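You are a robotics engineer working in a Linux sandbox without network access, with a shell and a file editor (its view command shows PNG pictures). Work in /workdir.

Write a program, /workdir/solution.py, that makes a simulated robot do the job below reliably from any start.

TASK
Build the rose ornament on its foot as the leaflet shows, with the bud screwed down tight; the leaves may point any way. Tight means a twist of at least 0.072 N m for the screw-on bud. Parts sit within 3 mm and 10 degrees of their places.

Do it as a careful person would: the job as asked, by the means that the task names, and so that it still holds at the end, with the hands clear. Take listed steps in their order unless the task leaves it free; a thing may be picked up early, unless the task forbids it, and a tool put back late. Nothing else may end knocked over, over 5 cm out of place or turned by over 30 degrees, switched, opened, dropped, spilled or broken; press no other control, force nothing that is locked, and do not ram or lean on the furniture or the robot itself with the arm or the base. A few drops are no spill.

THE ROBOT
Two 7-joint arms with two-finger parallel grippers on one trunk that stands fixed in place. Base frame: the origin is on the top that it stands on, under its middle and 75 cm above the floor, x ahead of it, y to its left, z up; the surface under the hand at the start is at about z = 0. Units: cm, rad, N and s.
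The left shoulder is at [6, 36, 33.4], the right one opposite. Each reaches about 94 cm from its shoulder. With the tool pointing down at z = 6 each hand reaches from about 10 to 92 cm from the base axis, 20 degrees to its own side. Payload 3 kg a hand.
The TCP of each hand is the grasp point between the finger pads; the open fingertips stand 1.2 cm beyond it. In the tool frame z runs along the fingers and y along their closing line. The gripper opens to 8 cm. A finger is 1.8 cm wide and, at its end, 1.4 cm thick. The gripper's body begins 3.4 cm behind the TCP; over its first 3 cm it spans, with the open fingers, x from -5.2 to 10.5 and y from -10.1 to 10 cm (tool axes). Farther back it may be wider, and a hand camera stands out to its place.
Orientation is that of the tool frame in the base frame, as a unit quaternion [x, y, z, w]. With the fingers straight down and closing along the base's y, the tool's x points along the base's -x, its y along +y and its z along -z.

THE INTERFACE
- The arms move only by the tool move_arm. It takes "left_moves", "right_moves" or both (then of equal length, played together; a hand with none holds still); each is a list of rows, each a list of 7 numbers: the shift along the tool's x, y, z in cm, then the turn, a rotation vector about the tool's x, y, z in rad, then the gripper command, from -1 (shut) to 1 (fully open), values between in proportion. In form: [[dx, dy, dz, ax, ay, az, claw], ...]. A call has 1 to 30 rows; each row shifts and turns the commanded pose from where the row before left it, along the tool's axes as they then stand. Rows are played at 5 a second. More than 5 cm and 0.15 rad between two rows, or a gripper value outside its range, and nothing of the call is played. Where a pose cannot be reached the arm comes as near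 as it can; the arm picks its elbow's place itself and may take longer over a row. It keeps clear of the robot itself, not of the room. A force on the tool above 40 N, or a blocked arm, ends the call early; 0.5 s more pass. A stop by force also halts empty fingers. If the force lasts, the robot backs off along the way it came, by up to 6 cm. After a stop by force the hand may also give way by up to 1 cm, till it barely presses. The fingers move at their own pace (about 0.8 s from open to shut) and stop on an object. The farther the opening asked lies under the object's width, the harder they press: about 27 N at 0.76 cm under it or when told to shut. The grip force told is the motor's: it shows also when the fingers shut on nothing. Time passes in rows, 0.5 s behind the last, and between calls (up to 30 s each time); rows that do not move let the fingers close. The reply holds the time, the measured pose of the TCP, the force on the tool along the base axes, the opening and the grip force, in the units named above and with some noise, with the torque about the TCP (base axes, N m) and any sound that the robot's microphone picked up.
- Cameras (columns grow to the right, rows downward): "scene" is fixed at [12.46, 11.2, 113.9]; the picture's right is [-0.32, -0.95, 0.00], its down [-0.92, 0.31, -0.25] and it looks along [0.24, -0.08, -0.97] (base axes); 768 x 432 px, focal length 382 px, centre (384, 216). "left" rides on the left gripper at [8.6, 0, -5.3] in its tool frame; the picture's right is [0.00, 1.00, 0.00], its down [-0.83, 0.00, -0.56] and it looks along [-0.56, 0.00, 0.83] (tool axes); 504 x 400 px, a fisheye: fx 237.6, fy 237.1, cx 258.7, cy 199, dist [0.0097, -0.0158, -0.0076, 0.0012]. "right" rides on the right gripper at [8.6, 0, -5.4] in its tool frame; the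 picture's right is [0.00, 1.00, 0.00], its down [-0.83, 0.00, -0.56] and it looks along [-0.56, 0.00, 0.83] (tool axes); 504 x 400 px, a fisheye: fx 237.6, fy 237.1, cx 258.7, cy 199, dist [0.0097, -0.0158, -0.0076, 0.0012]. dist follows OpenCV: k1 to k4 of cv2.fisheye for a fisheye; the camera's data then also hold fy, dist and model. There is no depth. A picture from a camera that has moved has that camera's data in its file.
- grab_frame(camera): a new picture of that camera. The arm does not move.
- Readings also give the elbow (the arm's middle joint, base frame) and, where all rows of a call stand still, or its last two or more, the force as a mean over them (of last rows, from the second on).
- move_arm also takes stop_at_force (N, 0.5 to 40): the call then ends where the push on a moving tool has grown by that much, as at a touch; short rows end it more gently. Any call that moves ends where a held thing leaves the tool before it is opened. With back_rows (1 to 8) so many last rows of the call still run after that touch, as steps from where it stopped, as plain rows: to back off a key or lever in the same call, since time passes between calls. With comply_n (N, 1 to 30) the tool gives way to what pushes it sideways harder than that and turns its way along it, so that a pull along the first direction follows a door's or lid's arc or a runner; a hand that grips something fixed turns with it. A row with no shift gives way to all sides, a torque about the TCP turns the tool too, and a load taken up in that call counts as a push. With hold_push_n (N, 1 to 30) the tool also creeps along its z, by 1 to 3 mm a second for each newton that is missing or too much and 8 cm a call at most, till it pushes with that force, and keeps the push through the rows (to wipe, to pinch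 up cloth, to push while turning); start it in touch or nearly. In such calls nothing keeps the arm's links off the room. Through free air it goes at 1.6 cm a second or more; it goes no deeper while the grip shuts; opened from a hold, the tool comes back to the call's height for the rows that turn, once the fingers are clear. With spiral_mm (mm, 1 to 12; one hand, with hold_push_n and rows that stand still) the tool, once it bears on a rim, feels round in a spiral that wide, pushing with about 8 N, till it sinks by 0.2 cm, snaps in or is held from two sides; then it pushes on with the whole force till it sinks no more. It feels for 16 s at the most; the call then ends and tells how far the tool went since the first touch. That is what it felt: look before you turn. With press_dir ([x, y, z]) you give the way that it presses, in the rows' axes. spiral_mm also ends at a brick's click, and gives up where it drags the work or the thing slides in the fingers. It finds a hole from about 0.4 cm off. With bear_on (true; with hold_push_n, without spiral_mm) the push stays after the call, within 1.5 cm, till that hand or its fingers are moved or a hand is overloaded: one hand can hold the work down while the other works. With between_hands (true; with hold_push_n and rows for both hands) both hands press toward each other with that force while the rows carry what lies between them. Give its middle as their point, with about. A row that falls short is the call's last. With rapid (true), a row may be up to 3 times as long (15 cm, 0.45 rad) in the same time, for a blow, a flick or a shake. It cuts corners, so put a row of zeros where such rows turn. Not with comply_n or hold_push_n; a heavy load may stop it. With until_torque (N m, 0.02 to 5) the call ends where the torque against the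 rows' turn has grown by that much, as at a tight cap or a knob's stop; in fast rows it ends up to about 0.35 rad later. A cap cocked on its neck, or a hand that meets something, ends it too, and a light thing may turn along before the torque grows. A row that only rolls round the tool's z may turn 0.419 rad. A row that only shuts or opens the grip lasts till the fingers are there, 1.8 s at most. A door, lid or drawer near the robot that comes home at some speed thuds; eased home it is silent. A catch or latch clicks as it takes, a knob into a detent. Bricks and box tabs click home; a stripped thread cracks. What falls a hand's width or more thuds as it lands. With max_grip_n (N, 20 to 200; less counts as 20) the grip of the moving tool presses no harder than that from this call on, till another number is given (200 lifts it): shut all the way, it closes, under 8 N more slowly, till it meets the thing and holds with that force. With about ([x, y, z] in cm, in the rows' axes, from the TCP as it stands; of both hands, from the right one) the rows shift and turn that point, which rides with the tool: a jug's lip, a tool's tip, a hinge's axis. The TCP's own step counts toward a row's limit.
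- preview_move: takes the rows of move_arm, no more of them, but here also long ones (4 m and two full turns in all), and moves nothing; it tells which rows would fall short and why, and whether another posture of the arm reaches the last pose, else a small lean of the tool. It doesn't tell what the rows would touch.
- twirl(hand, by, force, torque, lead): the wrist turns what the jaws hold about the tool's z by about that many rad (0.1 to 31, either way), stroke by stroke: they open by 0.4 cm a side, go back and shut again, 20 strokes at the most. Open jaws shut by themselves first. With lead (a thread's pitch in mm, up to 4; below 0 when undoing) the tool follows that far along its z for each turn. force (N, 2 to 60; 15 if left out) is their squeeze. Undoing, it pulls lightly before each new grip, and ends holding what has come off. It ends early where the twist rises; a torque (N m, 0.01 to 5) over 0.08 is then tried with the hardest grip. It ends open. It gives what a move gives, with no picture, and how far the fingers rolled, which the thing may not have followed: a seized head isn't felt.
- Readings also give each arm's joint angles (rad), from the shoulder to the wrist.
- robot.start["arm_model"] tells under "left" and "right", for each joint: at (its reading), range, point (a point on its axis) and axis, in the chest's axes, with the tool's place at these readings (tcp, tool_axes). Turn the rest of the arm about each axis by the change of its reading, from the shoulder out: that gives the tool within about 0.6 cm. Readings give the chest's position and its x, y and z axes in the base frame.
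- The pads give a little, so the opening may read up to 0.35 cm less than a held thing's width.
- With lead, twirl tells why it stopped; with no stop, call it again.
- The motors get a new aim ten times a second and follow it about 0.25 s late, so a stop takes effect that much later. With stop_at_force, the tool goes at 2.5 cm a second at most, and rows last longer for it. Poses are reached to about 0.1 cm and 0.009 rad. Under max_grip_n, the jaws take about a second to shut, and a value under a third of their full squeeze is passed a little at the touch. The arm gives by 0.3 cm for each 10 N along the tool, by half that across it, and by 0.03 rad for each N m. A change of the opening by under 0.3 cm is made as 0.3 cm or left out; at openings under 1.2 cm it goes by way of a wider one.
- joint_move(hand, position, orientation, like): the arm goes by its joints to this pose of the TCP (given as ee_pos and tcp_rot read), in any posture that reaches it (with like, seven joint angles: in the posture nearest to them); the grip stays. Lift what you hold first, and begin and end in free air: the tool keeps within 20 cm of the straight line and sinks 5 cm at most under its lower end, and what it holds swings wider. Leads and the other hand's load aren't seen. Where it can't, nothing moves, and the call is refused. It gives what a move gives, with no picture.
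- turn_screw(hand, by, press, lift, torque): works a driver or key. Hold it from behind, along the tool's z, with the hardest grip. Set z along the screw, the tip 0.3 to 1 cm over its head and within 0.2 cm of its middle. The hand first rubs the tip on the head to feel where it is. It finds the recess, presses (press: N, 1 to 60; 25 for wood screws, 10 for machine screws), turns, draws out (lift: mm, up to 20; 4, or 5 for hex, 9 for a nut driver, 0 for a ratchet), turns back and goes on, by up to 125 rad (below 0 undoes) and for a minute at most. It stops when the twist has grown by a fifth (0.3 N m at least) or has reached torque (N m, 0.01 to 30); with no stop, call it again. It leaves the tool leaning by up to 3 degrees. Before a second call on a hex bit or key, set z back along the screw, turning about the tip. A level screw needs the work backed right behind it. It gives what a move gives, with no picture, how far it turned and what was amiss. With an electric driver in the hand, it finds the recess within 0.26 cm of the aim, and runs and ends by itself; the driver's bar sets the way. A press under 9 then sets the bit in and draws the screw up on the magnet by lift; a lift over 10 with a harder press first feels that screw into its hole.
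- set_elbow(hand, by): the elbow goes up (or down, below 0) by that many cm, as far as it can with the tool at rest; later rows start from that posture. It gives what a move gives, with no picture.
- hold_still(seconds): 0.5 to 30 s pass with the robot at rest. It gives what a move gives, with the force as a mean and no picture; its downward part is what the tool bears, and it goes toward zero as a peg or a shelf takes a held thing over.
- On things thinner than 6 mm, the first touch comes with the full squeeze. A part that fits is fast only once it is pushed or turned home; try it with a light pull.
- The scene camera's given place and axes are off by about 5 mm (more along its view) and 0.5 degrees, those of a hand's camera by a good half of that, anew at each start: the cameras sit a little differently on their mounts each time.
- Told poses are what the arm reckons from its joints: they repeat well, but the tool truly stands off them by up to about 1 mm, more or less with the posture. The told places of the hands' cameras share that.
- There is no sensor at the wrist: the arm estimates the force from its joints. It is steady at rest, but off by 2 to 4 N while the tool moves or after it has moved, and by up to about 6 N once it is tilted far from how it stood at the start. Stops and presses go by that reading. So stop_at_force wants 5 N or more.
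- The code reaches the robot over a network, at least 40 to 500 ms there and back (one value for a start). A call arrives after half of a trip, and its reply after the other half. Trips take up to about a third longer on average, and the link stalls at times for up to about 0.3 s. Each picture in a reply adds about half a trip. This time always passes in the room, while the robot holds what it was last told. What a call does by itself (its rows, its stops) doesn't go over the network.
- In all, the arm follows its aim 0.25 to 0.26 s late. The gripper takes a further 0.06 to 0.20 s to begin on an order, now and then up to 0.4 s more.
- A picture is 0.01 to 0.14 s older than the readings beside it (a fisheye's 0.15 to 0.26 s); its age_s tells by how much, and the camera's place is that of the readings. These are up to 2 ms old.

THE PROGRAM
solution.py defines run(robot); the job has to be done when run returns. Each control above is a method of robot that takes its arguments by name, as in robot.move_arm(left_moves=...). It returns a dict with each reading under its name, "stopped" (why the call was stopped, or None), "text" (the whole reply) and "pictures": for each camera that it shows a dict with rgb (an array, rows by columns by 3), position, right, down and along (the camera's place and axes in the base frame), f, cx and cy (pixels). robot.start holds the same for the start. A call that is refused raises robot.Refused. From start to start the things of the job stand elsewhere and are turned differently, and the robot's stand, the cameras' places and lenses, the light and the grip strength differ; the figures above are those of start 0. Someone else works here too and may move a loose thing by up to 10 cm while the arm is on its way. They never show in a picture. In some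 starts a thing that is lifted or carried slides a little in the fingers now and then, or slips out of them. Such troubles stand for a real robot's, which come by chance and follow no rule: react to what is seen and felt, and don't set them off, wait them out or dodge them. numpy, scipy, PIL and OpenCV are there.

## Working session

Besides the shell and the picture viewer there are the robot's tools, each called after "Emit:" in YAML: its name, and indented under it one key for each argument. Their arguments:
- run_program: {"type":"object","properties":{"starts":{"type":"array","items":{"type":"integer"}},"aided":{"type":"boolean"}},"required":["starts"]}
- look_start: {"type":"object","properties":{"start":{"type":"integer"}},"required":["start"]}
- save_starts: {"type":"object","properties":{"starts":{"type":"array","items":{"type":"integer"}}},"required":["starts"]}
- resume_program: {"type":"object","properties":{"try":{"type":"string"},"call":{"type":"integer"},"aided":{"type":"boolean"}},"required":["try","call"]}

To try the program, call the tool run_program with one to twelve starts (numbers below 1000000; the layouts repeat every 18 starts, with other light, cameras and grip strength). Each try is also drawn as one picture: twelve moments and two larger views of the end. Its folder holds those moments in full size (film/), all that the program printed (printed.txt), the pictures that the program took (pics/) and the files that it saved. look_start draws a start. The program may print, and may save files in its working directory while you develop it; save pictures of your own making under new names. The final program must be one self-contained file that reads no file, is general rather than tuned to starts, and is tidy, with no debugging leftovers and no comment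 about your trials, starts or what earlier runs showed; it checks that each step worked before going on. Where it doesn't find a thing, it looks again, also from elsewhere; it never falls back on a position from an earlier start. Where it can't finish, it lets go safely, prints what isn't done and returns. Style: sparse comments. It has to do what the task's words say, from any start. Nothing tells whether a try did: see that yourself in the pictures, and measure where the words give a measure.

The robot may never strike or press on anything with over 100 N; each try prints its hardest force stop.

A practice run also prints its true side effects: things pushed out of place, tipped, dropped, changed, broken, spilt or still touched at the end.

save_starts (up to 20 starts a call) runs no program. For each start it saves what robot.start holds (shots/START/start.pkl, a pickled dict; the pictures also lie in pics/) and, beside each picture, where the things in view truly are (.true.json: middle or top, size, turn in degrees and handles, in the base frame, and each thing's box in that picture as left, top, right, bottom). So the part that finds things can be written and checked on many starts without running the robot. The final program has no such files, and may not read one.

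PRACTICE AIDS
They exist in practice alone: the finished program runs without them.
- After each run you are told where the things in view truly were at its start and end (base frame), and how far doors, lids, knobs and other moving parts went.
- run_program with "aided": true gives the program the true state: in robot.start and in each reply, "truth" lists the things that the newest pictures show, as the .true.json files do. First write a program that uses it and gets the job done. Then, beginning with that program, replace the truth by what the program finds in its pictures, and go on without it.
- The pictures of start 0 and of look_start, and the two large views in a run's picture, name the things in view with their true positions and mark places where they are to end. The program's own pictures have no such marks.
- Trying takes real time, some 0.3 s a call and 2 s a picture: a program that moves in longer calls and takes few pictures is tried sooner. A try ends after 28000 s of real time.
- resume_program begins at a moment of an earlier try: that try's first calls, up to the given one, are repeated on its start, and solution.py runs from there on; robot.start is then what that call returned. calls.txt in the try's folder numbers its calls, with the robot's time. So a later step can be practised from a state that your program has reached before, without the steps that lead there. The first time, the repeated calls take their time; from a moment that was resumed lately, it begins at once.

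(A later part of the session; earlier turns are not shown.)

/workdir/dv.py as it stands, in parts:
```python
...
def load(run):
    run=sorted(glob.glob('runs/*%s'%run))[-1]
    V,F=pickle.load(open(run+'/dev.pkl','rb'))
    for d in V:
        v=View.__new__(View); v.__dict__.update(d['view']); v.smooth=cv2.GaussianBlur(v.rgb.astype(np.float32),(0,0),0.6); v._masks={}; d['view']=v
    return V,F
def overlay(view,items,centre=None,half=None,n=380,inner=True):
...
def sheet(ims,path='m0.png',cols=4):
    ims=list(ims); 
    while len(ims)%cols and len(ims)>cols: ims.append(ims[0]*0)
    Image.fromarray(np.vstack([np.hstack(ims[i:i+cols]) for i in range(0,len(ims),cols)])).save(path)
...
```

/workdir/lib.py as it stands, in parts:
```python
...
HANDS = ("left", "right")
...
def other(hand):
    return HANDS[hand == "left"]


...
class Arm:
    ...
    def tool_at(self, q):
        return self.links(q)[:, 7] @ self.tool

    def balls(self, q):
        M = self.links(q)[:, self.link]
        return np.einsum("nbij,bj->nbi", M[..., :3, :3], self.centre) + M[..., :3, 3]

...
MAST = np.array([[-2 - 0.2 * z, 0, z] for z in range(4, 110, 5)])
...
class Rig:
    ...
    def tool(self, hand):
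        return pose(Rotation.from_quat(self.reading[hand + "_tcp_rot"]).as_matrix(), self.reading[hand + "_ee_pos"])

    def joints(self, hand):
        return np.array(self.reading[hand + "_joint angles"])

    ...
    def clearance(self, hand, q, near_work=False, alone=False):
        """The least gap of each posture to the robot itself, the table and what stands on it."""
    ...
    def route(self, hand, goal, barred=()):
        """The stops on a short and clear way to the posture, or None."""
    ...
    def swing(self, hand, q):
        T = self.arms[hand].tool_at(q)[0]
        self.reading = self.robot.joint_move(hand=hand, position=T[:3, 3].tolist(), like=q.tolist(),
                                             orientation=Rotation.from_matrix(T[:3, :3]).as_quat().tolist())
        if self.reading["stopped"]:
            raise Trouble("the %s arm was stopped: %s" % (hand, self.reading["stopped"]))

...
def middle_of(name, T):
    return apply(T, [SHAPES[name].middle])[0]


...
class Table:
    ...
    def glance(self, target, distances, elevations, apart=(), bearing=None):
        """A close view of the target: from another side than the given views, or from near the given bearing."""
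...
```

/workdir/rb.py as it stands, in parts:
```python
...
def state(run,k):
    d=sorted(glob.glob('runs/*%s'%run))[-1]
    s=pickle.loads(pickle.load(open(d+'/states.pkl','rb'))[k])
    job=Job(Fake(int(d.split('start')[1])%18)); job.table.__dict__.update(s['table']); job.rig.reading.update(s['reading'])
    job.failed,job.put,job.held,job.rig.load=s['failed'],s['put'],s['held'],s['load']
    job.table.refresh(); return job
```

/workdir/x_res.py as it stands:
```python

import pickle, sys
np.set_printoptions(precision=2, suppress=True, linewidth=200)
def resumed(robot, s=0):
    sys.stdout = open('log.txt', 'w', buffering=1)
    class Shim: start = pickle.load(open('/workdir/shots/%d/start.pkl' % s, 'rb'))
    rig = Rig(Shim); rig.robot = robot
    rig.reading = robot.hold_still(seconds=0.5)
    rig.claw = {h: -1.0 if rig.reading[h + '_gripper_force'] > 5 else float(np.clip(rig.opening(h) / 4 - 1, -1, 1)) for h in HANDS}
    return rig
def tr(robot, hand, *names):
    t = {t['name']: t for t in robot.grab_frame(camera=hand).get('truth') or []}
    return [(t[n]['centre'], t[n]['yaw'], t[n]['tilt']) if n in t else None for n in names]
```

Emit:
run_program:
  starts: [54,57]
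  aided: true

```text
start 54: the program ran to its end; ended at 1118 s after 573 calls; force stops 0; side effects: none; picture: runs/024_start54/film.png
truly, at the start (base frame, cm): ornament foot middle [21.7, -1.9, 8.7], turned 71.0 degrees; long stem sleeve middle [20.1, 24.6, 2.9], turned -90.0 degrees; leaf collar middle [35.8, -14.5, 1.9], turned 7.0 degrees; short stem sleeve middle [31.0, -22.7, 2.2], turned -177.0 degrees; sepal star middle [22.1, 13.6, 1.7], turned -12.0 degrees; large petal cup middle [35.8, 38.7, 3.2], turned -127.0 degrees; medium petal cup middle [35.7, -36.6, 3.1], turned -112.0 degrees; small petal cup middle [33.4, 17.1, 2.9], turned -123.0 degrees; screw-on bud middle [21.5, -15.2, 2.5], turned 1.0 degrees; glue nozzle middle [48.0, -34.5, 16.9], turned to 120.0 degrees (shut 0.0, open 120.0); glue bottle collar middle [48.0, -34.5, 15.0], turned -128.0 degrees; bird house ornament middle [50.9, -60.7, 13.8], turned -144.0 degrees; oval sign middle [50.0, -59.5, 9.1], turned -144.0 degrees; orange middle [67.4, -59.1, 16.4], turned -90.0 degrees; orange middle [64.6, -52.6, 10.6], turned -41.0 degrees; leaflet middle [66.8, 18.0, 13.3], turned -90.0 degrees
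truly, at the end (base frame, cm): ornament foot middle [21.5, -1.8, 8.7], turned 79.0 degrees; long stem sleeve middle [21.6, -1.8, 4.8], turned -104.0 degrees; leaf collar middle [21.5, -1.8, 7.8], turned 44.0 degrees; short stem sleeve middle [21.6, -1.8, 9.8], turned -2.0 degrees; sepal star middle [21.6, -2.2, 11.9], turned 7.0 degrees; large petal cup middle [21.3, -1.8, 15.0], turned 79.0 degrees; medium petal cup middle [21.7, -1.8, 16.1], turned 78.0 degrees; small petal cup middle [21.6, -1.9, 17.1], turned 150.0 degrees; screw-on bud middle [21.5, -1.8, 19.4], turned -105.0 degrees
truly, parts that move: glue nozzle turns from 0 (shut) to 120 (open) degrees: 120 at the start, 120 to 120 on the way, 120 at the end; thirty second key slides from 0 (shut) to 2 (open) mm: -0 at the start, -0 to -0 on the way, -0 at the end; sixty second key slides from 0 (shut) to 2 (open) mm: -0 at the start, -0 to -0 on the way, -0 at the end

start 57: the program ran to its end; ended at 1091 s after 595 calls; force stops 0; side effects: none; picture: runs/024_start57/film.png
truly, at the start (base frame, cm): ornament foot middle [21.9, 1.0, 8.7], turned -95.0 degrees; long stem sleeve middle [35.6, 28.8, 2.9], turned 136.0 degrees; leaf collar middle [36.4, -11.0, 1.4], turned 20.0 degrees; short stem sleeve middle [27.4, -29.4, 2.2], turned -84.0 degrees; sepal star middle [22.5, 18.9, 1.7], turned -80.0 degrees; large petal cup middle [25.5, 39.5, 3.2], turned 7.0 degrees; medium petal cup middle [38.6, -29.1, 2.6], turned 86.0 degrees; small petal cup middle [31.9, 17.8, 2.9], turned 67.0 degrees; screw-on bud middle [19.0, -27.6, 2.5], turned -14.0 degrees; glue nozzle middle [48.0, -34.5, 16.9], turned to 120.0 degrees (shut 0.0, open 120.0); glue bottle collar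 middle [48.0, -34.5, 15.0], turned -128.0 degrees; glue bottle middle [48.0, -34.5, 7.8], turned -128.0 degrees; parts board middle [26.2, -28.5, 0.5], turned -90.0 degrees; narrow three-petal cone middle [42.9, 1.4, 2.7], its own corners [[40.3, 4.3, 0.2], [41.7, -2.4, 0.2], [45.4, -1.4, 0.2], [46.0, 4.1, 0.1]], 67% lying open; bird house ornament middle [50.9, -60.7, 13.8], turned -144.0 degrees; wide two-petal cone middle [49.6, -3.6, 1.1], its own corners [[46.6, -2.8, 2.3], [48.6, -6.3, 0.1], [49.7, -7.0, 1.5], [51.4, -2.1, 0.4]], 47% lying open
truly, at the end (base frame, cm): ornament foot middle [24.9, 7.9, 8.7], turned -91.0 degrees; long stem sleeve middle [24.9, 7.9, 4.8], turned -40.0 degrees; leaf collar middle [24.8, 7.9, 7.8], turned -17.0 degrees; short stem sleeve middle [24.8, 8.0, 9.8], turned 177.0 degrees; sepal star middle [24.5, 7.9, 11.9], turned -91.0 degrees; large petal cup middle [25.0, 8.1, 14.9], turned -19.0 degrees; medium petal cup middle [24.8, 8.1, 16.1], turned -163.0 degrees; small petal cup middle [24.9, 8.0, 17.1], turned -19.0 degrees; screw-on bud middle [19.0, -27.6, 2.5], turned -14.0 degrees; wide three-petal cone middle [43.2, 9.7, 1.8], its own corners [[39.7, 13.0, 1.6], [40.5, 5.7, 0.9], [42.3, 5.7, 3.0], [45.8, 10.3, 0.3]], 49% lying open; narrow three-petal cone middle [42.9, 1.4, 2.7], its own corners [[40.3, 4.3, 0.2], [41.7, -2.4, 0.2], [45.4, -1.4, 0.2], [46.0, 4.1, 0.1]], 67% lying open; parts board middle [26.9, 29.7, 0.5], turned -90.0 degrees; wide two-petal cone middle [49.6, -3.6, 1.1], its own corners [[46.6, -2.8, 2.3], [48.6, -6.3, 0.1], [49.7, -7.0, 1.5], [51.4, -2.1, 0.4]], 47% lying open; flattened three-petal cone middle [50.9, 18.6, 1.2], its own corners [[50.1, 20.8, 0.1], [47.4, 15.8, 0.0], [56.0,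 14.2, 0.5], [50.5, 20.8, 0.3]], 62% lying open; one-petal cone middle [54.1, -10.0, 0.6], its own corners [[52.4, -8.9, 1.3], [52.3, -11.1, 1.1], [55.7, -10.3, 0.2], [55.7, -9.9, 0.2]], 84% lying open; narrow two-petal cone middle [57.2, -6.8, 0.7], its own corners [[54.7, -7.4, 1.5], [54.6, -7.5, 0.9], [57.1, -9.5, 1.1], [58.5, -5.5, 0.4]], 100% lying open
truly, parts that move: glue nozzle turns from 0 (shut) to 120 (open) degrees: 120 at the start, 120 to 120 on the way, 120 at the end; thirty second key slides from 0 (shut) to 2 (open) mm: -0 at the start, -0 to -0 on the way, -0 at the end; sixty second key slides from 0 (shut) to 2 (open) mm: -0 at the start, -0 to -0 on the way, -0 at the end
```

```bash
cd /workdir; cat > lg.sh <<'EOF'
for r in runs/$1*; do echo "== $r thread-retries: $(grep -ac 'in_hand<thread' $r/log.txt) refused: $(grep -ac REFUSED $r/log.txt) $(grep -a '^END' $r/log.txt | cut -c1-22)"; grep -an "^Trouble\|^shift\|^screw\|^Not\|^The\|Error\|heard\|take bud" $r/log.txt | sed 's/ F\[.*\] w/ w/' | cut -c1-140; done
EOF
chmod +x lg.sh; ./lg.sh 024
```

```text
== runs/024_start54 thread-retries: 0 refused: 0 END t=1118 cpu 77 {'fo
9:shift ['bud']  t=0 call 56 cpu 15
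12:take bud: left kind (3.2, -90) hover 15 q [ 1.28  0.24 -0.    2.27 -0.01  0.64 -0.41]
15:   fit#7 in_hand<take bud v[14] 0.76 moved 0.09/0.3 err [-0.02  0.06 -0.2 ] tilt 90/89
16:   fit#8 in_hand<take bud v[14] 0.89 moved 0.08/2.1 err [-0.1   0.07 -0.13] tilt 89/89
136:shift ['bud']  t=0 call 338 cpu 52
139:take bud: left kind ends hover 15 q [ 1.07  0.61 -0.02  1.74 -0.61  0.6   1.41]
142:   fit#100 in_hand<take bud v[61] 0.71 moved 0.09/0.3 err [-0.14  0.02 -0.04] tilt 90/89
143:   fit#101 in_hand<take bud v[61] 0.85 moved 0.26/2.1 err [-0.06  0.04 -0.06] tilt 89/89
150:take bud: left kind (4.5, 70) hover 15 q [ 1.07  0.57 -0.02  1.8  -0.47  0.63  1.33]
153:   fit#108 in_hand<take bud v[66] 0.80 moved 0.03/0.3 err [ 0.03  0.04 -0.09] tilt 89/89
154:   fit#109 in_hand<take bud v[66] 0.66 moved 1.40/12.6 err [ 0.36  0.17 -0.76] tilt 78/89
162:screw []  t=0 call 399 cpu 68
207:Trouble: the bud is not screwed down
220:screw []  t=0 call 533 cpu 77
238:The rose is built and its bud is tight.
== runs/024_start57 thread-retries: 0 refused: 10 END t=0 cpu 111 {'foot
6:Trouble: the foot is not where it was seen
19:Trouble: the right hand did not get there: stopped in row 4 (right hand): the held thing left the tool; the commanded pose is now the mea
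164:Trouble: the leaf collar is not in its place
240:  call 385 move_arm play<line<go<take [29.51 34.97 14.95] w0.0 stopped in row 5 (right hand): the held thing left the tool; the commande
241:Trouble: the right hand did not get there: stopped in row 5 (right hand): the held thing left the tool; the commanded pose is now the me
302:Trouble: there is no clear way for the right arm
338:Trouble: there is no place to look from
350:    if len(DEV['states']) > MAXT + 1: raise RuntimeError('too many troubles')
352:RuntimeError: too many troubles
```

```bash
cd /workdir && sed -n '131,240p' runs/024_start54/log.txt | grep -av "0\.[0-4][0-9] moved" | sed 's/move_arm //; s/<step//' | cut -c1-210 | awk 'NR<48 || NR>68' | grep -av "jaws<tighten\|go<tighten"
```

```text
   fit#95 on_stem<add small cup v[57] 0.80 moved 0.05/0.6 err [-0.08  0.19 -0.04] tilt 0/0 dyaw -0
add ['bud']  t=0 call 326 cpu 50
   fit#96 best_rest<inspect bud v[58, 59] 0.71 moved 1.25/0.8 err [-0.14 -0.06  0.04] tilt 91/89
   fit#97 inspect<add bud v[58, 59] 0.74 moved 0.08/1.0 err [-0.13 -0.06  0.02] tilt 90/89
   fit#98 inspect<add bud v[58, 59] 0.72 moved 0.10/1.1 err [-0.1   0.18  0.02] tilt 90/89
shift ['bud']  t=0 call 338 cpu 52
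plan_shift ['bud']  t=0 call 338 cpu 52
  -> left ends rest [ 47.13 -24.38   1.62] axis [-0.99  0.12  0.  ]
take bud: left kind ends hover 15 q [ 1.07  0.61 -0.02  1.74 -0.61  0.6   1.41]
   fit#99 take<shift bud v[60] 0.58 moved 0.10/1.4 err [-0.11  0.01  0.01] tilt 90/89
  call 351 play<jaws<take<shift [ 45.27 -24.06   1.73] F[-0.8, -1.1, 0.2] M[0.11, -0.04, 0.17] w6.18  []
   fit#100 in_hand<take bud v[61] 0.71 moved 0.09/0.3 err [-0.14  0.02 -0.04] tilt 90/89
   fit#101 in_hand<take bud v[61] 0.85 moved 0.26/2.1 err [-0.06  0.04 -0.06] tilt 89/89
   fit#102 in_hand<shift bud v[62] 0.79 moved 0.05/0.1 err [-0.07  0.01 -0.04] tilt 89/90
   fit#103 in_hand<shift bud v[62] 0.84 moved 0.10/0.7 err [-0.09  0.03 -0.04] tilt 89/90
add ['bud']  t=610 call 363 cpu 65
   fit#104 best_rest<inspect bud v[63, 64] 0.70 moved 1.22/15.1 err [ 0.03  0.16 -0.16] tilt 90/89
   fit#105 inspect<add bud v[63, 64] 0.70 moved 0.00/11.5 err [ 0.03  0.16 -0.16] tilt 89/89
   fit#106 inspect<add bud v[63, 64] 0.72 moved 0.11/17.7 err [ 0.24  0.18 -0.2 ] tilt 92/89
take bud: left kind (4.5, 70) hover 15 q [ 1.07  0.57 -0.02  1.8  -0.47  0.63  1.33]
   fit#107 take<add bud v[65] 0.77 moved 0.18/1.3 err [ 0.11  0.07 -0.15] tilt 89/89
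  call 382 play<jaws<take<add [ 43.06 -22.84   1.64] F[0.2, -0.3, 0.1] M[0.02, 0.14, 0.08] w3.02  []
   fit#108 in_hand<take bud v[66] 0.80 moved 0.03/0.3 err [ 0.03  0.04 -0.09] tilt 89/89
   fit#109 in_hand<take bud v[66] 0.66 moved 1.40/12.6 err [ 0.36  0.17 -0.76] tilt 78/89
   fit#110 in_hand<put_on bud v[67] 0.79 moved 0.03/0.3 err [-0.05  0.03 -0.02] tilt 0/1
   fit#111 in_hand<put_on bud v[67] 0.56 moved 0.51/6.0 err [-0.08  0.41 -0.07] tilt 6/1
   fit#112 fit_ornament<track_foot foot v[67] 0.71 moved 0.14/0.0 err [-0.1   0.07  0.  ] tilt 0/0 dyaw -1
thread ['left', 'bud']  t=656 call 391 cpu 67
   fit#113 fit_ornament<track_foot foot v[68] 0.78 moved 0.10/0.0 err [ 0.08  0.16 -0.  ] tilt 0/0 dyaw -1
   fit#114 on_stem<add bud v[68] 0.67 moved 0.54/0.1 err [ 0.02  0.18 -0.14] tilt 0/0
   fit#115 on_stem<add bud v[68] 0.70 moved 0.17/0.1 err [ 0.02  0.18 -0.11] tilt 0/0
screw []  t=0 call 399 cpu 68
   fit#116 fit_ornament<track_foot foot v[69] 0.66 moved 0.11/0.0 err [-0.07  0.21  0.  ] tilt 0/0 dyaw -1
  call 406 twirl screw<run<run [21.59 -1.84 21.45] F[-0.4, 0.2, 0.6] M[-0.13, -0.02, 0.19] w4.7  ['fingers rolled: 11.868']
  call 407 twirl screw<run<run [21.62 -1.81 21.21] F[-0.4, -0.2, -0.1] M[-0.02, -0.09, 0.07] w4.61  ['fingers rolled: 9.425']
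  call 408 twirl screw<run<run [21.56 -1.8  20.84] F[-1.2, 0.1, -0.3] M[0.17, -0.16, 0.14] w4.73  ['fingers rolled: 13.998']
  call 409 twirl screw<run<run [21.57 -1.83 20.78] F[-1.2, -0.1, -0.3] M[-0.01, -0.29, 0.03] w4.73 the twist at the wrist rose to the torque asked for ['fingers rolled: 2.513']
  call 414 play<tighten<screw [21.59 -1.71 21.33] F[-1.3, 0.3, 0.5] M[0.13, -0.23, -0.01] w3.04 stopped in row 5 (left hand): the torque grew by the amount asked; the commanded pose is now the measured one []
  call 415 hold_still tighten<screw<run [ 35.37 -54.11  61.3 ] F[0.9, -0.6, 0.2] M[0.07, 0.19, -0.07] w1.42  []
  call 420 play<tighten<screw [21.65 -1.79 21.35] F[-1.6, 0.3, -0.1] M[0.02, -0.24, 0.02] w3.02 stopped in row 3 (left hand): the torque grew by the amount asked; the commanded pose is now the measured one []
  call 421 hold_still tighten<screw<run [ 35.37 -54.11  61.3 ] F[0.9, -0.5, 0.2] M[0.04, 0.19, -0.09] w1.42  []
  call 426 play<tighten<screw [21.71 -1.79 21.34] F[0.0, 1.7, 0.3] M[-0.02, -0.14, 0.07] w2.99 stopped in row 3 (left hand): the torque grew by the amount asked; the commanded pose is now the measured one []
  call 427 hold_still tighten<screw<run [ 35.37 -54.11  61.3 ] F[1.1, -0.6, 0.3] M[0.07, 0.21, -0.08] w1.42  []
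  call 474 play<tighten<screw [21.62 -1.83 21.35] F[-2.7, 0.5, 0.4] M[0.21, -0.13, -0.07] w3.02 stopped in row 3 (left hand): the torque grew by the amount asked; the commanded pose is now the measured one []
  call 475 hold_still tighten<screw<run [ 35.37 -54.11  61.3 ] F[0.8, -0.7, 0.5] M[0.08, 0.14, -0.19] w1.42  []
  call 480 play<tighten<screw [21.63 -1.75 21.26] F[-1.5, 2.4, 1.1] M[0.15, -0.23, -0.01] w2.99 stopped in row 3 (left hand): the torque grew by the amount asked; the commanded pose is now the measured one []
  call 481 hold_still tighten<screw<run [ 35.38 -54.1   61.3 ] F[1.1, -0.7, 0.4] M[0.07, 0.23, -0.08] w1.42  []
   fit#117 fit_ornament<track_foot foot v[70] 0.74 moved 0.17/0.0 err [-0.16  0.14 -0.  ] tilt 0/0 dyaw -1
   fit#118 on_stem<screw bud v[70] 0.74 moved 0.14/0.9 err [-0.09  0.08 -0.11] tilt 0/0
   fit#119 on_stem<screw bud v[70] 0.73 moved 0.84/1.0 err [-0.09  0.08 -0.09] tilt 0/0
Trouble: the bud is not screwed down
recover []  t=0 call 486 cpu 69
survey []  t=0 call 486 cpu 69
   fit#120 fit_ornament<find_foot foot v[75, 71, 76, 72] 0.71 moved 0.13/0.0 err [-0.1  -0.04  0.  ] tilt 0/0 dyaw -1
   fit#121 fit_ornament<find_foot foot v[75, 71, 76, 72] 0.71 moved 0.25/0.0 err [-0.1  -0.03  0.  ] tilt 0/0 dyaw -1
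   fit#123 fit_ornament<measure_foot foot v[79, 80, 81] 0.52 moved 0.03/0.0 err [-0.1  -0.07  0.  ] tilt 0/0 dyaw -1
   fit#127 fit_ornament<measure_foot foot v[79, 80, 81] 0.54 moved 0.07/0.3 err [-0.17 -0.08  0.01] tilt 0/0 dyaw -1
   fit#128 fit_ornament<measure_foot foot v[79, 80, 81] 0.50 moved 0.07/7.0 err [-0.17 -0.07  0.01] tilt 0/0 dyaw 4
screw []  t=0 call 533 cpu 77
   fit#130 fit_ornament<track_foot foot v[82] 0.65 moved 0.15/0.0 err [-0.19  0.07  0.  ] tilt 0/0 dyaw -1
  call 541 twirl screw<run<run [21.49 -1.82 21.3 ] F[0.2, -0.1, 0.7] M[-0.24, 0.28, 0.02] w4.7 the twist at the wrist rose to the torque asked for ['fingers rolled: 0.017']
  call 546 play<tighten<screw [21.44 -1.81 21.38] F[1.1, -1.5, -0.2] M[-0.09, 0.22, -0.02] w2.99 stopped in row 2 (right hand): the torque grew by the amount asked; the commanded pose is now the measured one []
  call 547 hold_still tighten<screw<run [21.45 -1.8  21.38] F[0.6, -1.9, -0.5] M[-0.1, 0.27, -0.04] w2.99  []
  call 552 play<tighten<screw [21.41 -1.72 21.34] F[0.9, -1.4, -0.1] M[0.04, 0.16, -0.05] w2.99 stopped in row 3 (right hand): the torque grew by the amount asked; the commanded pose is now the measured one []
  call 553 hold_still tighten<screw<run [21.4  -1.72 21.34] F[-0.2, -1.4, -0.5] M[0.01, 0.15, 0.0] w2.99  []
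  call 558 play<tighten<screw [21.43 -1.75 21.3 ] F[-0.5, -0.8, 1.3] M[-0.01, -0.03, 0.02] w2.99 stopped in row 3 (right hand): the torque grew by the amount asked; the commanded pose is now the measured one []
  call 559 hold_still tighten<screw<run [21.43 -1.75 21.3 ] F[-0.4, -0.4, 0.6] M[-0.02, -0.12, 0.03] w2.99  []
  call 564 play<tighten<screw [21.46 -1.85 21.35] F[0.2, -1.1, 1.8] M[-0.11, 0.11, 0.01] w2.99 stopped in row 2 (right hand): the torque grew by the amount asked; the commanded pose is now the measured one []
  call 565 hold_still tighten<screw<run [21.46 -1.85 21.35] F[0.7, -0.6, 0.8] M[-0.1, 0.12, 0.04] w2.99  []
   fit#131 fit_ornament<track_foot foot v[83] 0.57 moved 0.19/0.0 err [-0.2  0.1  0. ] tilt 0/0 dyaw -9
   fit#132 on_stem<screw bud v[83] 0.73 moved 0.05/1.6 err [-0.09  0.    0.07] tilt 0/0
   fit#133 on_stem<screw bud v[83] 0.71 moved 0.66/1.6 err [-0.09 -0.    0.09] tilt 0/0
The rose is built and its bud is tight.
END t=1118 cpu 77 {'foot': ([21.5, -1.8, 8.7], 79.0, 0, 0.0), 'long sleeve': ([21.6, -1.8, 4.8], -104.0, 0, 2.8), 'leaf collar': ([21.5, -1.8, 7.8], 44.0, 0, 6.8), 'short sleeve': ([21.6, -1.8, 9.8], -2.0, 0, 8
```

```bash
cd /workdir && grep -av "0\.[0-4][0-9] moved\|^recover\|^survey" runs/024_start57/log.txt | sed 's/move_arm //; s/<step//; s/fit_ornament<//; s/best_rest<//' | grep -av "in_hand<put_on\|find_foot" | cut -c1-150 | awk 'NR<=42'
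```

```text
Trouble: the foot is not where it was seen
   fit#5 measure_foot foot v[19, 20, 21] 0.81 moved 0.05/0.0 err [-0.02  0.   -0.  ] tilt 0/0 dyaw 3
   fit#6 measure_foot foot v[19, 20, 21] 0.84 moved 0.01/0.0 err [-0.    0.01 -0.  ] tilt 0/0 dyaw -1
add ['long sleeve']  t=0 call 89 cpu 28
   fit#7 inspect long sleeve v[22, 23] 0.90 moved 0.10/5.6 err [ 0.06 -0.03 -0.02] tilt 0/0
take long sleeve: right kind (3.0, 25) hover 15 q [ 1.13  0.55  0.01  1.96 -0.03  0.2  -3.11]
   fit#8 take<add long sleeve v[24] 0.85 moved 0.02/0.1 err [ 0.06 -0.01 -0.02] tilt 0/0
  call 104 play<jaws<take<add [35.58 28.75  3.86] F[2.4, 0.6, -0.3] M[0.21, 0.21, -0.01] w2.17  []
  call 106 play<line<go<take [35.54 28.74 12.82] F[1.7, -0.1, -0.9] M[0.32, 0.05, 0.16] w0.0 stopped in row 4 (right hand): the held thing left the to
Trouble: the right hand did not get there: stopped in row 4 (right hand): the held thing left the tool; the commanded pose is now the measured one
   fit#11 measure_foot foot v[31, 32, 33] 0.83 moved 0.02/0.0 err [-0.01 -0.   -0.  ] tilt 0/0 dyaw -1
   fit#12 measure_foot foot v[31, 32, 33] 0.83 moved 0.00/0.0 err [-0.01 -0.   -0.  ] tilt 0/0 dyaw -1
add ['long sleeve']  t=0 call 148 cpu 43
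   fit#13 inspect long sleeve v[34, 35] 0.92 moved 0.32/0.5 err [ 0.11 -0.11  0.04] tilt 90/90
take long sleeve: right kind (2.6, 70) hover 15 q [ 1.1   0.79  0.    1.33  0.28  1.25 -2.37]
   fit#14 take<add long sleeve v[36] 0.86 moved 0.07/0.2 err [ 0.15 -0.06  0.04] tilt 90/90
  call 163 play<jaws<take<add [32.19 27.67  2.68] F[0.6, 0.6, -0.8] M[0.09, 0.15, 0.17] w2.24  []
   fit#15 in_hand<take long sleeve v[37] 0.92 moved 0.05/0.3 err [ 0.08 -0.02  0.09] tilt 90/90
   fit#16 in_hand<take long sleeve v[37] 0.93 moved 0.05/0.6 err [ 0.11 -0.01  0.09] tilt 90/90
  REFUSED joint_move swing<reach<travel<put_on it found no way there; nothing moved
   fit#19 track_foot foot v[38] 0.77 moved 0.25/0.0 err [-0.01 -0.26 -0.  ] tilt 0/0 dyaw -1
thread ['right', 'long sleeve']  t=310 call 173 cpu 46
   fit#20 track_foot foot v[39] 0.86 moved 0.15/0.0 err [-0.15 -0.12  0.  ] tilt 0/0 dyaw -1
   fit#21 on_stem<add long sleeve v[39] 0.88 moved 0.05/0.1 err [0.06 0.01 0.03] tilt 0/180
add ['leaf collar']  t=0 call 184 cpu 46
   fit#22 inspect leaf collar v[40, 41] 0.84 moved 0.15/3.4 err [-0.02  0.02 -0.03] tilt 78/79
take leaf collar: right kind (1, 1) hover 15 q [ 0.63  0.    0.    2.63  0.44  0.49 -0.17]
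   fit#25 take<add leaf collar v[42] 0.70 moved 0.01/0.6 err [-0.    0.02 -0.03] tilt 78/79
  call 198 play<jaws<take<add [40.31 -8.84  2.02] F[1.0, -0.2, -0.2] M[0.02, 0.08, 0.21] w0.57  []
   fit#26 in_hand<take leaf collar v[43] 0.62 moved 0.09/0.9 err [ 0.08  0.04 -0.09] tilt 78/77
   fit#27 in_hand<take leaf collar v[43] 0.83 moved 0.27/3.0 err [-0.03 -0.    0.11] tilt 80/77
   fit#30 track_foot foot v[44] 0.85 moved 0.08/0.0 err [-0.11 -0.12  0.  ] tilt 0/0 dyaw -1
thread ['right', 'leaf collar']  t=382 call 208 cpu 50
Trouble: the leaf collar is not in its place
   fit#145 measure_foot foot v[53, 54, 55] 0.61 moved 0.15/0.0 err [ 0.04  0.02 -0.  ] tilt 0/0 dyaw -3
   fit#146 measure_foot foot v[53, 54, 55] 0.60 moved 0.01/0.0 err [ 0.03  0.02 -0.  ] tilt 0/0 dyaw 1
add ['leaf collar']  t=0 call 266 cpu 66
   fit#147 track_foot foot v[56] 0.86 moved 0.09/0.0 err [-0.04 -0.04  0.  ] tilt 0/0 dyaw 1
   fit#148 on_stem<add leaf collar v[56] 0.89 moved 0.09/3.5 err [0.   0.01 0.08] tilt 0/0
   fit#149 on_stem<add leaf collar v[56] 0.89 moved 0.09/23.2 err [0.   0.   0.08] tilt 0/0
   fit#150 on_stem<add leaf collar v[56] 0.89 moved 0.09/16.3 err [0.   0.01 0.08] tilt 0/0
add ['short sleeve']  t=0 call 271 cpu 67
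```

```bash
cd /workdir && sed -n '236,345p' runs/024_start57/log.txt | grep -av "0\.[0-4][0-9] moved\|^recover\|^survey" | sed 's/move_arm //; s/<step//; s/fit_ornament<//; s/best_rest<//' | grep -av "in_hand<put_on\|find_foot\|measure_foot" | cut -c1-170
```

```text
   fit#196 inspect large cup v[71, 72] 0.89 moved 0.28/22.4 err [ 0.03  0.02 -0.02] tilt 0/0 dyaw -1
take large cup: right kind (-1, 0) hover 15 q [ 1.15  0.72  0.01  1.55  0.73  0.78 -0.1 ]
   fit#197 take<add large cup v[73] 0.70 moved 0.06/0.2 err [-0.04  0.02 -0.02] tilt 0/0 dyaw -0
  call 383 play<jaws<take<add [29.55 34.95  5.39] F[1.4, 0.1, -0.2] M[0.25, 0.31, 0.01] w0.46  []
  call 385 play<line<go<take [29.51 34.97 14.95] F[1.7, -0.7, -2.1] M[0.16, 0.27, 0.05] w0.0 stopped in row 5 (right hand): the held thing left the tool; the commanded po
Trouble: the right hand did not get there: stopped in row 5 (right hand): the held thing left the tool; the commanded pose is now the measured one
add ['large cup']  t=0 call 431 cpu 90
   fit#208 inspect large cup v[84, 85] 0.87 moved 0.31/24.4 err [ 0.05 -0.05 -0.02] tilt 0/0 dyaw -1
   fit#209 inspect large cup v[84, 85] 0.89 moved 0.32/1.7 err [ 0.05 -0.03 -0.02] tilt 0/0 dyaw -0
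   fit#210 inspect large cup v[84, 85] 0.89 moved 0.33/23.1 err [ 0.05 -0.03 -0.02] tilt 0/0 dyaw 0
take large cup: right kind (-1, 0) hover 15 q [ 1.15  0.81  0.01  1.4   0.69  0.84 -0.06]
   fit#211 take<add large cup v[86] 0.69 moved 0.07/0.5 err [-0.02 -0.02 -0.02] tilt 0/0 dyaw 1
  call 448 play<jaws<take<add [29.89 37.76  5.44] F[2.3, -0.6, -0.7] M[0.28, 0.43, 0.21] w0.46  []
   fit#212 in_hand<take large cup v[87] 0.87 moved 0.08/0.6 err [-0.02 -0.02  0.03] tilt 0/1 dyaw 0
   fit#213 in_hand<take large cup v[87] 0.88 moved 0.10/0.8 err [-0.03 -0.03  0.06] tilt 1/1 dyaw 0
   fit#216 track_foot foot v[88] 0.78 moved 0.02/0.0 err [ 0.04  0.   -0.  ] tilt 0/0 dyaw 1
thread ['right', 'large cup']  t=837 call 457 cpu 93
   fit#217 track_foot foot v[89] 0.79 moved 0.09/0.0 err [-0.07 -0.02 -0.  ] tilt 0/0 dyaw 1
   fit#218 on_stem<add large cup v[89] 0.61 moved 0.01/0.6 err [-0.07  0.03  0.08] tilt 0/0 dyaw 0
add ['medium cup']  t=0 call 464 cpu 93
   fit#219 inspect medium cup v[90, 91] 0.82 moved 0.37/22.3 err [-0.22 -0.09  0.02] tilt 19/18 dyaw -0
   fit#220 inspect medium cup v[90, 91] 0.89 moved 0.27/4.6 err [-0.22 -0.1   0.03] tilt 19/18 dyaw 1
   fit#221 inspect medium cup v[90, 91] 0.89 moved 0.41/25.9 err [-0.22 -0.1   0.03] tilt 19/18 dyaw 1
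take medium cup: left kind (-1, 0) hover 15 q [ 1.08  0.55  0.02  1.84  0.24  0.55 -1.33]
   fit#228 take<add medium cup v[92] 0.88 moved 0.09/0.1 err [-0.13 -0.13  0.03] tilt 19/18 dyaw 0
  call 486 play<jaws<take<add [ 36.05 -26.35   5.71] F[-1.0, -0.7, 1.0] M[-0.14, -0.1, 0.01] w0.46  []
   fit#230 in_hand<take medium cup v[93] 0.88 moved 0.21/4.0 err [-0.04 -0.07  0.06] tilt 20/20 dyaw 2
   fit#233 track_foot foot v[94] 0.72 moved 0.05/0.0 err [ 0.01 -0.05  0.  ] tilt 0/0 dyaw 1
thread ['left', 'medium cup']  t=908 call 495 cpu 96
   fit#234 track_foot foot v[95] 0.74 moved 0.17/0.0 err [-0.12 -0.13 -0.  ] tilt 0/0 dyaw 1
   fit#235 on_stem<add medium cup v[95] 0.81 moved 0.05/1.1 err [-0.03 -0.12 -0.05] tilt 0/0 dyaw -0
add ['small cup']  t=0 call 502 cpu 97
   fit#236 inspect small cup v[96, 97] 0.79 moved 0.09/23.5 err [ 0.1  -0.02  0.04] tilt 0/0 dyaw -0
   fit#237 inspect small cup v[96, 97] 0.79 moved 0.09/0.4 err [ 0.1  -0.02  0.04] tilt 0/0 dyaw 0
   fit#238 inspect small cup v[96, 97] 0.80 moved 0.11/24.3 err [ 0.09 -0.01 -0.02] tilt 0/0 dyaw 0
take small cup: right kind (-1, -18) hover 15 q [ 1.23  0.61 -0.    1.64 -0.18  1.23 -2.93]
  REFUSED joint_move swing<reach<travel<take it found no way there; nothing moved
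  REFUSED joint_move swing<reach<travel<take it found no way there; nothing moved
  REFUSED joint_move swing<reach<travel<take it found no way there; nothing moved
  REFUSED joint_move swing<reach<travel<take it found no way there; nothing moved
Trouble: there is no clear way for the right arm
add ['small cup']  t=0 call 561 cpu 108
   fit#253 inspect small cup v[105, 106] 0.88 moved 0.13/24.1 err [ 0.05 -0.03  0.05] tilt 0/0 dyaw -0
   fit#254 inspect small cup v[105, 106] 0.88 moved 0.13/0.1 err [ 0.05 -0.03  0.05] tilt 0/0 dyaw -0
   fit#255 inspect small cup v[105, 106] 0.88 moved 0.13/23.9 err [ 0.05 -0.03  0.05] tilt 0/0 dyaw -0
take small cup: right kind (-1, 0) hover 15 q [ 1.22  0.42 -0.    1.98 -0.3   0.77 -2.84]
   fit#262 take<add small cup v[107] 0.86 moved 0.03/0.1 err [ 0.06 -0.06  0.05] tilt 0/0 dyaw 0
  call 579 play<jaws<take<add [29.9  19.72  4.98] F[0.1, 0.0, -0.1] M[0.1, 0.0, -0.06] w0.46  []
   fit#263 in_hand<take small cup v[108] 0.63 moved 0.14/0.6 err [ 0.08 -0.05 -0.03] tilt 0/1 dyaw -2
   fit#264 in_hand<take small cup v[108] 0.86 moved 0.20/3.0 err [0.09 0.01 0.03] tilt 2/1 dyaw -0
   fit#267 track_foot foot v[109] 0.70 moved 0.02/0.0 err [ 0.03  0.03 -0.  ] tilt 0/0 dyaw 1
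thread ['right', 'small cup']  t=1079 call 588 cpu 111
   fit#268 track_foot foot v[110] 0.78 moved 0.02/0.0 err [ 0.04  0.03 -0.  ] tilt 0/0 dyaw 1
   fit#269 on_stem<add small cup v[110] 0.79 moved 0.08/0.6 err [ 0.02 -0.01  0.07] tilt 0/0 dyaw 0
add ['bud']  t=0 call 595 cpu 111
Trouble: there is no place to look from
Traceback (most recent call last):
  File "solution.py", line 1833, in run
    _run(Spy(robot))
    ~~~~^^^^^^^^^^^^
  File "solution.py", line 1743, in run
    Job(robot).run()
    ~~~~~~~~~~~~~~^^
```

```bash
cd /workdir && cat > t12.py <<'EOF'
from rb import *
for k in (5,6):
    job=state('024_start57',k); t=job.table; rig=job.rig
    for h in HANDS: print(h,rig.joints(h),rig.tool(h)[:3,3],rig.clearance(h,[rig.joints(h)]))
    if k==5:
        q=np.array([1.23,0.61,0,1.64,-0.18,1.23,-2.93]); print(rig.route('right',q),rig.arms['right'].tool_at(q)[0][:3,3])
EOF
python3 t12.py; sed -n '508,530p;594,600p' runs/024_start57/calls.txt | tr '\n' ';'; grep -a "REFUSED" runs/024_start57/log.txt | cut -c1-100 | uniq -c
```

```text
left [-0.49 -0.75 -0.03  2.1  -0.03  1.5  -2.34] [35.45 54.03 61.32] [7.5]
right [ 0.94  0.11  0.23  1.72 -0.42  1.4  -2.8 ] [36.15 14.38 42.06] [7.5]
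[array([ 1.23,  0.61,  0.  ,  1.64, -0.18,  1.23, -2.93])] [29.34 21.01 14.63]
left [-0.52 -0.75 -0.02  2.1  -0.02  1.5  -0.4 ] [35.41 54.02 61.28] [14.05]
right [ 0.98  0.05  0.09  2.2   0.18  1.09 -2.52] [27.67  8.94 25.19] [4.89]
508 945.9 s joint_move;509 947.2 s hold_still;510 947.5 s grab_frame;511 950.4 s joint_move;512 953.0 s joint_move;513 955.0 s joint_move;514 957.7 s joint_move;515 959.8 s joint_move;516 962.7 s joint_move;517 964.4 s joint_move;518 966.1 s joint_move;519 967.7 s move_arm;520 970.7 s joint_move;521 973.6 s joint_move;522 974.9 s hold_still;523 975.2 s grab_frame;524 977.9 s joint_move;525 979.5 s joint_move;526 980.8 s hold_still;527 981.1 s grab_frame;528 983.2 s joint_move;529 985.5 s move_arm;530 988.8 s joint_move;      1   REFUSED joint_move swing<reach<travel<put_on it found no way there; nothing moved
      5   REFUSED joint_move swing<reach<glance<inspect it found no way there; nothing moved
      4   REFUSED joint_move swing<reach<travel<take it found no way there; nothing moved
```

```bash
cd /workdir && cat >> rb.py <<'EOF'
def terms(rig,hand,q):
    arm,twin=rig.arms[hand],rig.arms[other(hand)]
    b=arm.balls(np.atleast_2d(q)); r,l=arm.radius,arm.link
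    def bt(a,ra,c,rc): return (np.linalg.norm(a[:,:,None]-c[:,None],axis=-1)-ra[:,None]-rc).min()
    tb=twin.balls(rig.joints(other(hand)))
    ob=rig.obstacles.query(b[:,l>=3])[0]-r[l>=3]; i=np.unravel_index(ob.argmin(),ob.shape)[1]
    return 'self %.1f twin %.1f twinbase %.1f mast %.1f table %.1f obst %.1f(link %d r%.1f)'%(bt(b[:,l>=6],r[l>=6],b[:,l<=2],r[l<=2]),bt(b[:,l>=2],r[l>=2],tb[:,twin.link>0],twin.radius[twin.link>0]),bt(b[:,l>=2],r[l>=2],tb[:,twin.link==0],twin.radius[twin.link==0]),bt(b[:,l>=2],r[l>=2],MAST[None],np.full(len(MAST),5.)),(b[:,l>=3,2]-r[l>=3]).min(),ob.min(),l[l>=3][i],r[l>=3][i])
EOF
cat > t12.py <<'EOF'
from rb import *
job=state('024_start57',5); rig=job.rig
for q in ([1.23,0.61,0,1.64,-0.18,1.23,-2.93],[1.22,0.42,0,1.98,-0.3,0.77,-2.84],[1.15,0.81,0.01,1.4,0.69,0.84,-0.06],[1.27,0.95,0.01,1.15,0.06,1.01,-1.2]):
    print(q,terms(rig,'right',np.array(q)))
EOF
python3 t12.py; cat > x_ref.py <<'EOF'
from rb import state, terms
def run(robot):
    rig = resumed(robot, 3)
    job = state('024_start57', 5); rig.obstacles = job.rig.obstacles
    h = 'right'; home = np.array([0.94, 0.11, 0, 1.72, -0.42, 1.4, -2.8])
    def go(q):
        q = np.array(q)
        try:
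            rig.swing(h, q); print('ok     ', q, rig.joints(h) - q, rig.tool(h)[:3, 3], terms(rig, h, q)); return True
        except robot.Refused as e:
            print('REFUSED', q, rig.arms[h].tool_at(q)[0][:3, 3], terms(rig, h, q), e); return False
    print(rig.joints('right'), rig.joints('left'))
    go(home)
    goal = np.array([1.23, 0.61, 0, 1.64, -0.18, 1.23, -2.93])
    for s in (0.4, 0.6, 0.7, 0.8, 0.9, 1.0): go(home + s * (goal - home))
    go(home)
    for d in ([0,0,0,0,0,0,0.6], [0,0,0,0,0,0,1.5], [0,0,0,0,0,-0.3,0], [-0.1,0,0,0,0,0,0], [0.1,0,0,0,0,0,0]):
        if go(goal + d): go(home)
EOF
(cat lib.py x_res.py; echo "import os; os.chdir; sys.path.insert(0,'/workdir')"; sed "s/job = state/cwd = os.getcwd(); os.chdir('\/workdir'); job = state/; s/rig.obstacles = job.rig.obstacles/rig.obstacles = job.rig.obstacles; os.chdir(cwd)/" x_ref.py) > solution.py
```

```text
[1.23, 0.61, 0, 1.64, -0.18, 1.23, -2.93] self 36.9 twin 7.5 twinbase 6.5 mast 12.7 table 12.5 obst 6.1(link 7 r2.2)
[1.22, 0.42, 0, 1.98, -0.3, 0.77, -2.84] self 34.8 twin 6.4 twinbase 6.9 mast 14.4 table 13.4 obst 5.0(link 7 r2.2)
[1.15, 0.81, 0.01, 1.4, 0.69, 0.84, -0.06] self 37.9 twin 11.6 twinbase 10.5 mast 13.6 table 11.5 obst 8.2(link 5 r5.5)
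[1.27, 0.95, 0.01, 1.15, 0.06, 1.01, -1.2] self 38.4 twin 4.4 twinbase 5.0 mast 9.6 table 11.2 obst 7.2(link 7 r2.2)
```

Emit:
resume_program:
  try: "024_start57"
  call: 510

```text
start 57: the program ran to its end; ended at 988 s after 15 calls; force stops 0; side effects: rose calyx is still touched; picture: runs/025_start57/film.png
truly, at the start (base frame, cm): ornament foot middle [21.9, 1.0, 8.7], turned -95.0 degrees; long stem sleeve middle [35.6, 28.8, 2.9], turned 136.0 degrees; leaf collar middle [36.4, -11.0, 1.4], turned 20.0 degrees; short stem sleeve middle [27.4, -29.4, 2.2], turned -84.0 degrees; sepal star middle [22.5, 18.9, 1.7], turned -80.0 degrees; large petal cup middle [25.5, 39.5, 3.2], turned 7.0 degrees; medium petal cup middle [38.6, -29.1, 2.6], turned 86.0 degrees; small petal cup middle [31.9, 17.8, 2.9], turned 67.0 degrees; screw-on bud middle [19.0, -27.6, 2.5], turned -14.0 degrees; glue nozzle middle [48.0, -34.5, 16.9], turned to 120.0 degrees (shut 0.0, open 120.0); glue bottle collar middle [48.0, -34.5, 15.0], turned -128.0 degrees; glue bottle middle [48.0, -34.5, 7.8], turned -128.0 degrees; parts board middle [26.2, -28.5, 0.5], turned -90.0 degrees; narrow three-petal cone middle [42.9, 1.4, 2.7], its own corners [[40.3, 4.3, 0.2], [41.7, -2.4, 0.2], [45.4, -1.4, 0.2], [46.0, 4.1, 0.1]], 67% lying open; bird house ornament middle [50.9, -60.7, 13.8], turned -144.0 degrees; wide two-petal cone middle [49.6, -3.6, 1.1], its own corners [[46.6, -2.8, 2.3], [48.6, -6.3, 0.1], [49.7, -7.0, 1.5], [51.4, -2.1, 0.4]], 47% lying open
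truly, at the end (base frame, cm): ornament foot middle [25.6, 6.2, 8.7], turned -92.0 degrees; long stem sleeve middle [25.6, 6.2, 4.8], turned -43.0 degrees; leaf collar middle [25.5, 6.3, 7.8], turned -112.0 degrees; short stem sleeve middle [41.4, 2.9, 1.1], turned -136.0 degrees; sepal star middle [46.1, 7.0, 41.1], turned -104.0 degrees; large petal cup middle [23.5, 41.6, 3.2], turned 4.0 degrees; medium petal cup middle [7.5, 7.3, 2.2], turned -13.0 degrees; small petal cup middle [32.4, 18.4, 2.9], turned 65.0 degrees; screw-on bud middle [19.0, -27.6, 2.5], turned -14.0 degrees; wide three-petal cone middle [43.2, 9.7, 1.8], its own corners [[39.7, 13.0, 1.6], [40.5, 5.7, 0.9], [42.3, 5.7, 3.0], [45.8, 10.3, 0.3]], 49% lying open; leaflet middle [66.8, 18.0, 13.3], turned -90.0 degrees; narrow three-petal cone middle [44.8, -0.9, 2.7], its own corners [[42.4, 2.1, 0.2], [43.3, -4.6, 0.2], [47.1, -3.9, 0.2], [48.0, 1.5, 0.1]], 66% lying open; wide two-petal cone middle [49.7, -3.6, 1.1], its own corners [[46.7, -3.0, 2.3], [48.7, -6.4, 0.1], [49.9, -7.0, 1.5], [51.4, -2.1, 0.4]], 47% lying open; flattened three-petal cone middle [50.9, 18.6, 1.2], its own corners [[50.1, 20.8, 0.1], [47.4, 15.8, 0.0], [56.0, 14.2, 0.5], [50.5, 20.8, 0.3]], 62% lying open; narrow two-petal cone middle [57.2, -6.8, 0.7], its own corners [[54.7, -7.4, 1.5], [54.6, -7.5, 0.9], [57.1, -9.5, 1.1], [58.5, -5.5, 0.4]], 100% lying open
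truly, parts that move: glue nozzle turns from 0 (shut) to 120 (open) degrees: 120 at the start, 120 to 120 on the way, 120 at the end; thirty second key slides from 0 (shut) to 2 (open) mm: -0 at the start, -0 to -0 on the way, -0 at the end; sixty second key slides from 0 (shut) to 2 (open) mm: -0 at the start, -0 to -0 on the way, -0 at the end
```

```bash
cd /workdir && cut -c1-230 runs/025_start57/log.txt
```

```text
[ 1.12  0.54  0.03  1.83 -0.16  0.95 -0.49] [-0.49 -0.75 -0.03  2.1  -0.04  1.5  -2.34]
ok      [ 0.94  0.11  0.    1.72 -0.42  1.4  -2.8 ] [-0.1  -0.    0.1   0.   -0.01  0.    0.01] [46.54  6.47 42.22] self 36.5 twin 21.8 twinbase 31.7 mast 21.1 table 39.3 obst 8.7(link 7 r2.2)
ok      [ 1.06  0.31  0.    1.69 -0.32  1.33 -2.85] [-0.05  0.    0.05  0.   -0.02  0.    0.01] [41.   14.34 31.38] self 36.7 twin 16.5 twinbase 20.3 mast 18.3 table 28.8 obst 3.7(link 7 r2.2)
ok      [ 1.11  0.41  0.    1.67 -0.28  1.3  -2.88] [-0.04  0.    0.05 -0.   -0.02  0.01  0.01] [37.47 17.27 25.87] self 36.8 twin 12.4 twinbase 15.1 mast 16.5 table 23.5 obst 3.0(link 7 r4.0)
ok      [ 1.14  0.46  0.    1.66 -0.25  1.28 -2.89] [-0.06  0.    0.07 -0.   -0.03  0.01  0.02] [35.57 18.48 23.12] self 36.8 twin 10.7 twinbase 12.8 mast 15.6 table 20.7 obst 4.8(link 7 r4.0)
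ok      [ 1.17  0.51  0.    1.66 -0.23  1.26 -2.9 ] [-0.05  0.    0.06 -0.   -0.03  0.01  0.02] [33.56 19.54 20.3 ] self 36.9 twin 9.6 twinbase 10.8 mast 14.7 table 18.0 obst 6.8(link 7 r4.0)
ok      [ 1.2   0.56  0.    1.65 -0.2   1.25 -2.92] [-0.07  0.    0.08  0.   -0.04  0.    0.03] [31.5  20.39 17.45] self 36.9 twin 9.0 twinbase 8.5 mast 13.8 table 15.3 obst 6.3(link 7 r2.2)
REFUSED [ 1.23  0.61  0.    1.64 -0.18  1.23 -2.93] [29.34 21.01 14.63] self 36.9 twin 7.5 twinbase 6.5 mast 12.7 table 12.5 obst 6.1(link 7 r2.2) it found no way there; nothing moved
ok      [ 0.94  0.11  0.    1.72 -0.42  1.4  -2.8 ] [ 0.03  0.   -0.03 -0.    0.    0.01 -0.01] [46.61  6.49 42.31] self 36.5 twin 21.8 twinbase 31.7 mast 21.1 table 39.3 obst 8.7(link 7 r2.2)
REFUSED [ 1.23  0.61  0.    1.64 -0.18  1.23 -2.33] [29.34 21.01 14.63] self 36.9 twin 7.5 twinbase 7.9 mast 12.7 table 12.0 obst 4.0(link 7 r2.2) it found no way there; nothing moved
REFUSED [ 1.23  0.61  0.    1.64 -0.18  1.23 -1.43] [29.34 21.   14.63] self 36.9 twin 7.5 twinbase 9.9 mast 12.7 table 12.1 obst 2.2(link 7 r2.2) it found no way there; nothing moved
REFUSED [ 1.23  0.61  0.    1.64 -0.18  0.93 -2.93] [30.64 27.46 15.99] self 36.9 twin 7.4 twinbase 5.2 mast 12.7 table 14.2 obst 11.3(link 7 r2.2) it found no way there; nothing moved
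ok      [ 1.13  0.61  0.    1.64 -0.18  1.23 -2.93] [-0.05  0.    0.05 -0.   -0.03  0.01  0.02] [34.87 18.39 14.64] self 36.9 twin 13.4 twinbase 12.8 mast 15.0 table 12.5 obst 4.6(link 7 r4.0)
ok      [ 0.94  0.11  0.    1.72 -0.42  1.4  -2.8 ] [ 0.03  0.   -0.03 -0.   -0.    0.    0.  ] [46.56  6.5  42.29] self 36.5 twin 21.8 twinbase 31.7 mast 21.1 table 39.3 obst 8.7(link 7 r2.2)
REFUSED [ 1.33  0.61  0.    1.64 -0.18  1.23 -2.93] [23.53 23.05 14.63] self 36.9 twin 0.9 twinbase 0.6 mast 10.4 table 12.5 obst 6.3(link 7 r2.2) it found no way there; nothing moved
```

```bash
cd /workdir && cat > t12.py <<'EOF'
from rb import *
job=state('024_start57',6); t=job.table; rig=job.rig
class R:
    class Refused(Exception): pass
    def joint_move(s,hand,position,orientation,like):
        q=np.array(like); print(hand,np.array(position),q,terms(rig,hand,q)); raise R.Refused()
rig.robot=R(); rig.look=lambda h:None
_r=rig.route
def route(h,g,b=()):
    w=_r(h,g,b)
    if not b: print('GOAL',h,g,rig.arms[h].tool_at(g)[0][:3,3],terms(rig,h,g))
    if w is None: print('  no route')
    return w
rig.route=route
T=t.loose['bud'][0][1]; print(T[:3,2])
try: t.glance(middle_of('bud',T),(17,22),(45,58),bearing=math.atan2(T[1,2],T[0,2]))
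except Trouble as e: print(e)
EOF
python3 t12.py | cut -c1-190 | head -24
```

```text
[-0.17 -0.98 -0.  ]
there is no place to look from
```

```bash
cd /workdir && grep -an "REFUSED" runs/024_start57/log.txt | cut -d: -f1 | tr '\n' ' '; grep -an "^add" runs/024_start57/log.txt | cut -c1-40 | tr '\n' ';'; echo; sed -n '60,164p' runs/024_start57/log.txt | grep -a "track_foot\|leaf collar v.* 0\.[5-9]" | cut -c1-150; python3 - <<'EOF'
from dv import *
V,F=load('024_start57')
sheet([overlay(V[i]['view'],[]) for i in (44,45,46,47)])
EOF
```

```text
33 215 230 231 232 233 298 299 300 301 13:add ['long sleeve']  t=0 call 89 cpu ;26:add ['long sleeve']  t=0 call 148 cpu;40:add ['leaf collar']  t=0 call 184 cpu;172:add ['leaf collar']  t=0 call 266 cp;180:add ['short sleeve']  t=0 call 271 c;214:add ['sepal star']  t=0 call 324 cpu;229:add ['large cup']  t=0 call 359 cpu ;254:add ['large cup']  t=0 call 431 cpu ;269:add ['medium cup']  t=0 call 464 cpu;290:add ['small cup']  t=0 call 502 cpu ;316:add ['small cup']  t=0 call 561 cpu ;337:add ['bud']  t=0 call 595 cpu 111;
   fit#38 fit_ornament<track_foot foot v[46] 0.27 moved 0.37/0.0 err [ 3.47 -9.53  0.  ] tilt 0/0 dyaw -3
   fit#45 fit_ornament<track_foot foot v[47] 0.24 moved 1.17/0.0 err [ 4.5  -9.25  0.  ] tilt 0/0 dyaw -3
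   fit#47 on_stem<add leaf collar v[45, 46, 47] 0.02 moved 0.05/1.0 err [ 3.34 -9.19  0.74] tilt 0/0
   fit#63 on_stem<add leaf collar v[45, 46, 47] 0.03 moved 0.07/0.8 err [ 3.34 -9.19  0.75] tilt 0/0
   fit#95 on_stem<add leaf collar v[45, 46, 47] 0.04 moved 0.17/5.1 err [ 3.34 -9.19  0.86] tilt 0/0
   fit#111 on_stem<add leaf collar v[45, 46, 47] 0.05 moved 0.17/2.8 err [ 3.34 -9.19  0.86] tilt 0/0
   fit#127 on_stem<add leaf collar v[45, 46, 47] 0.04 moved 0.24/4.5 err [ 3.34 -9.19  0.93] tilt 0/0
   fit#129 on_stem<add leaf collar v[45, 46, 47] 0.04 moved 0.56/3.3 err [ 3.33 -9.19  1.53] tilt 0/0
```

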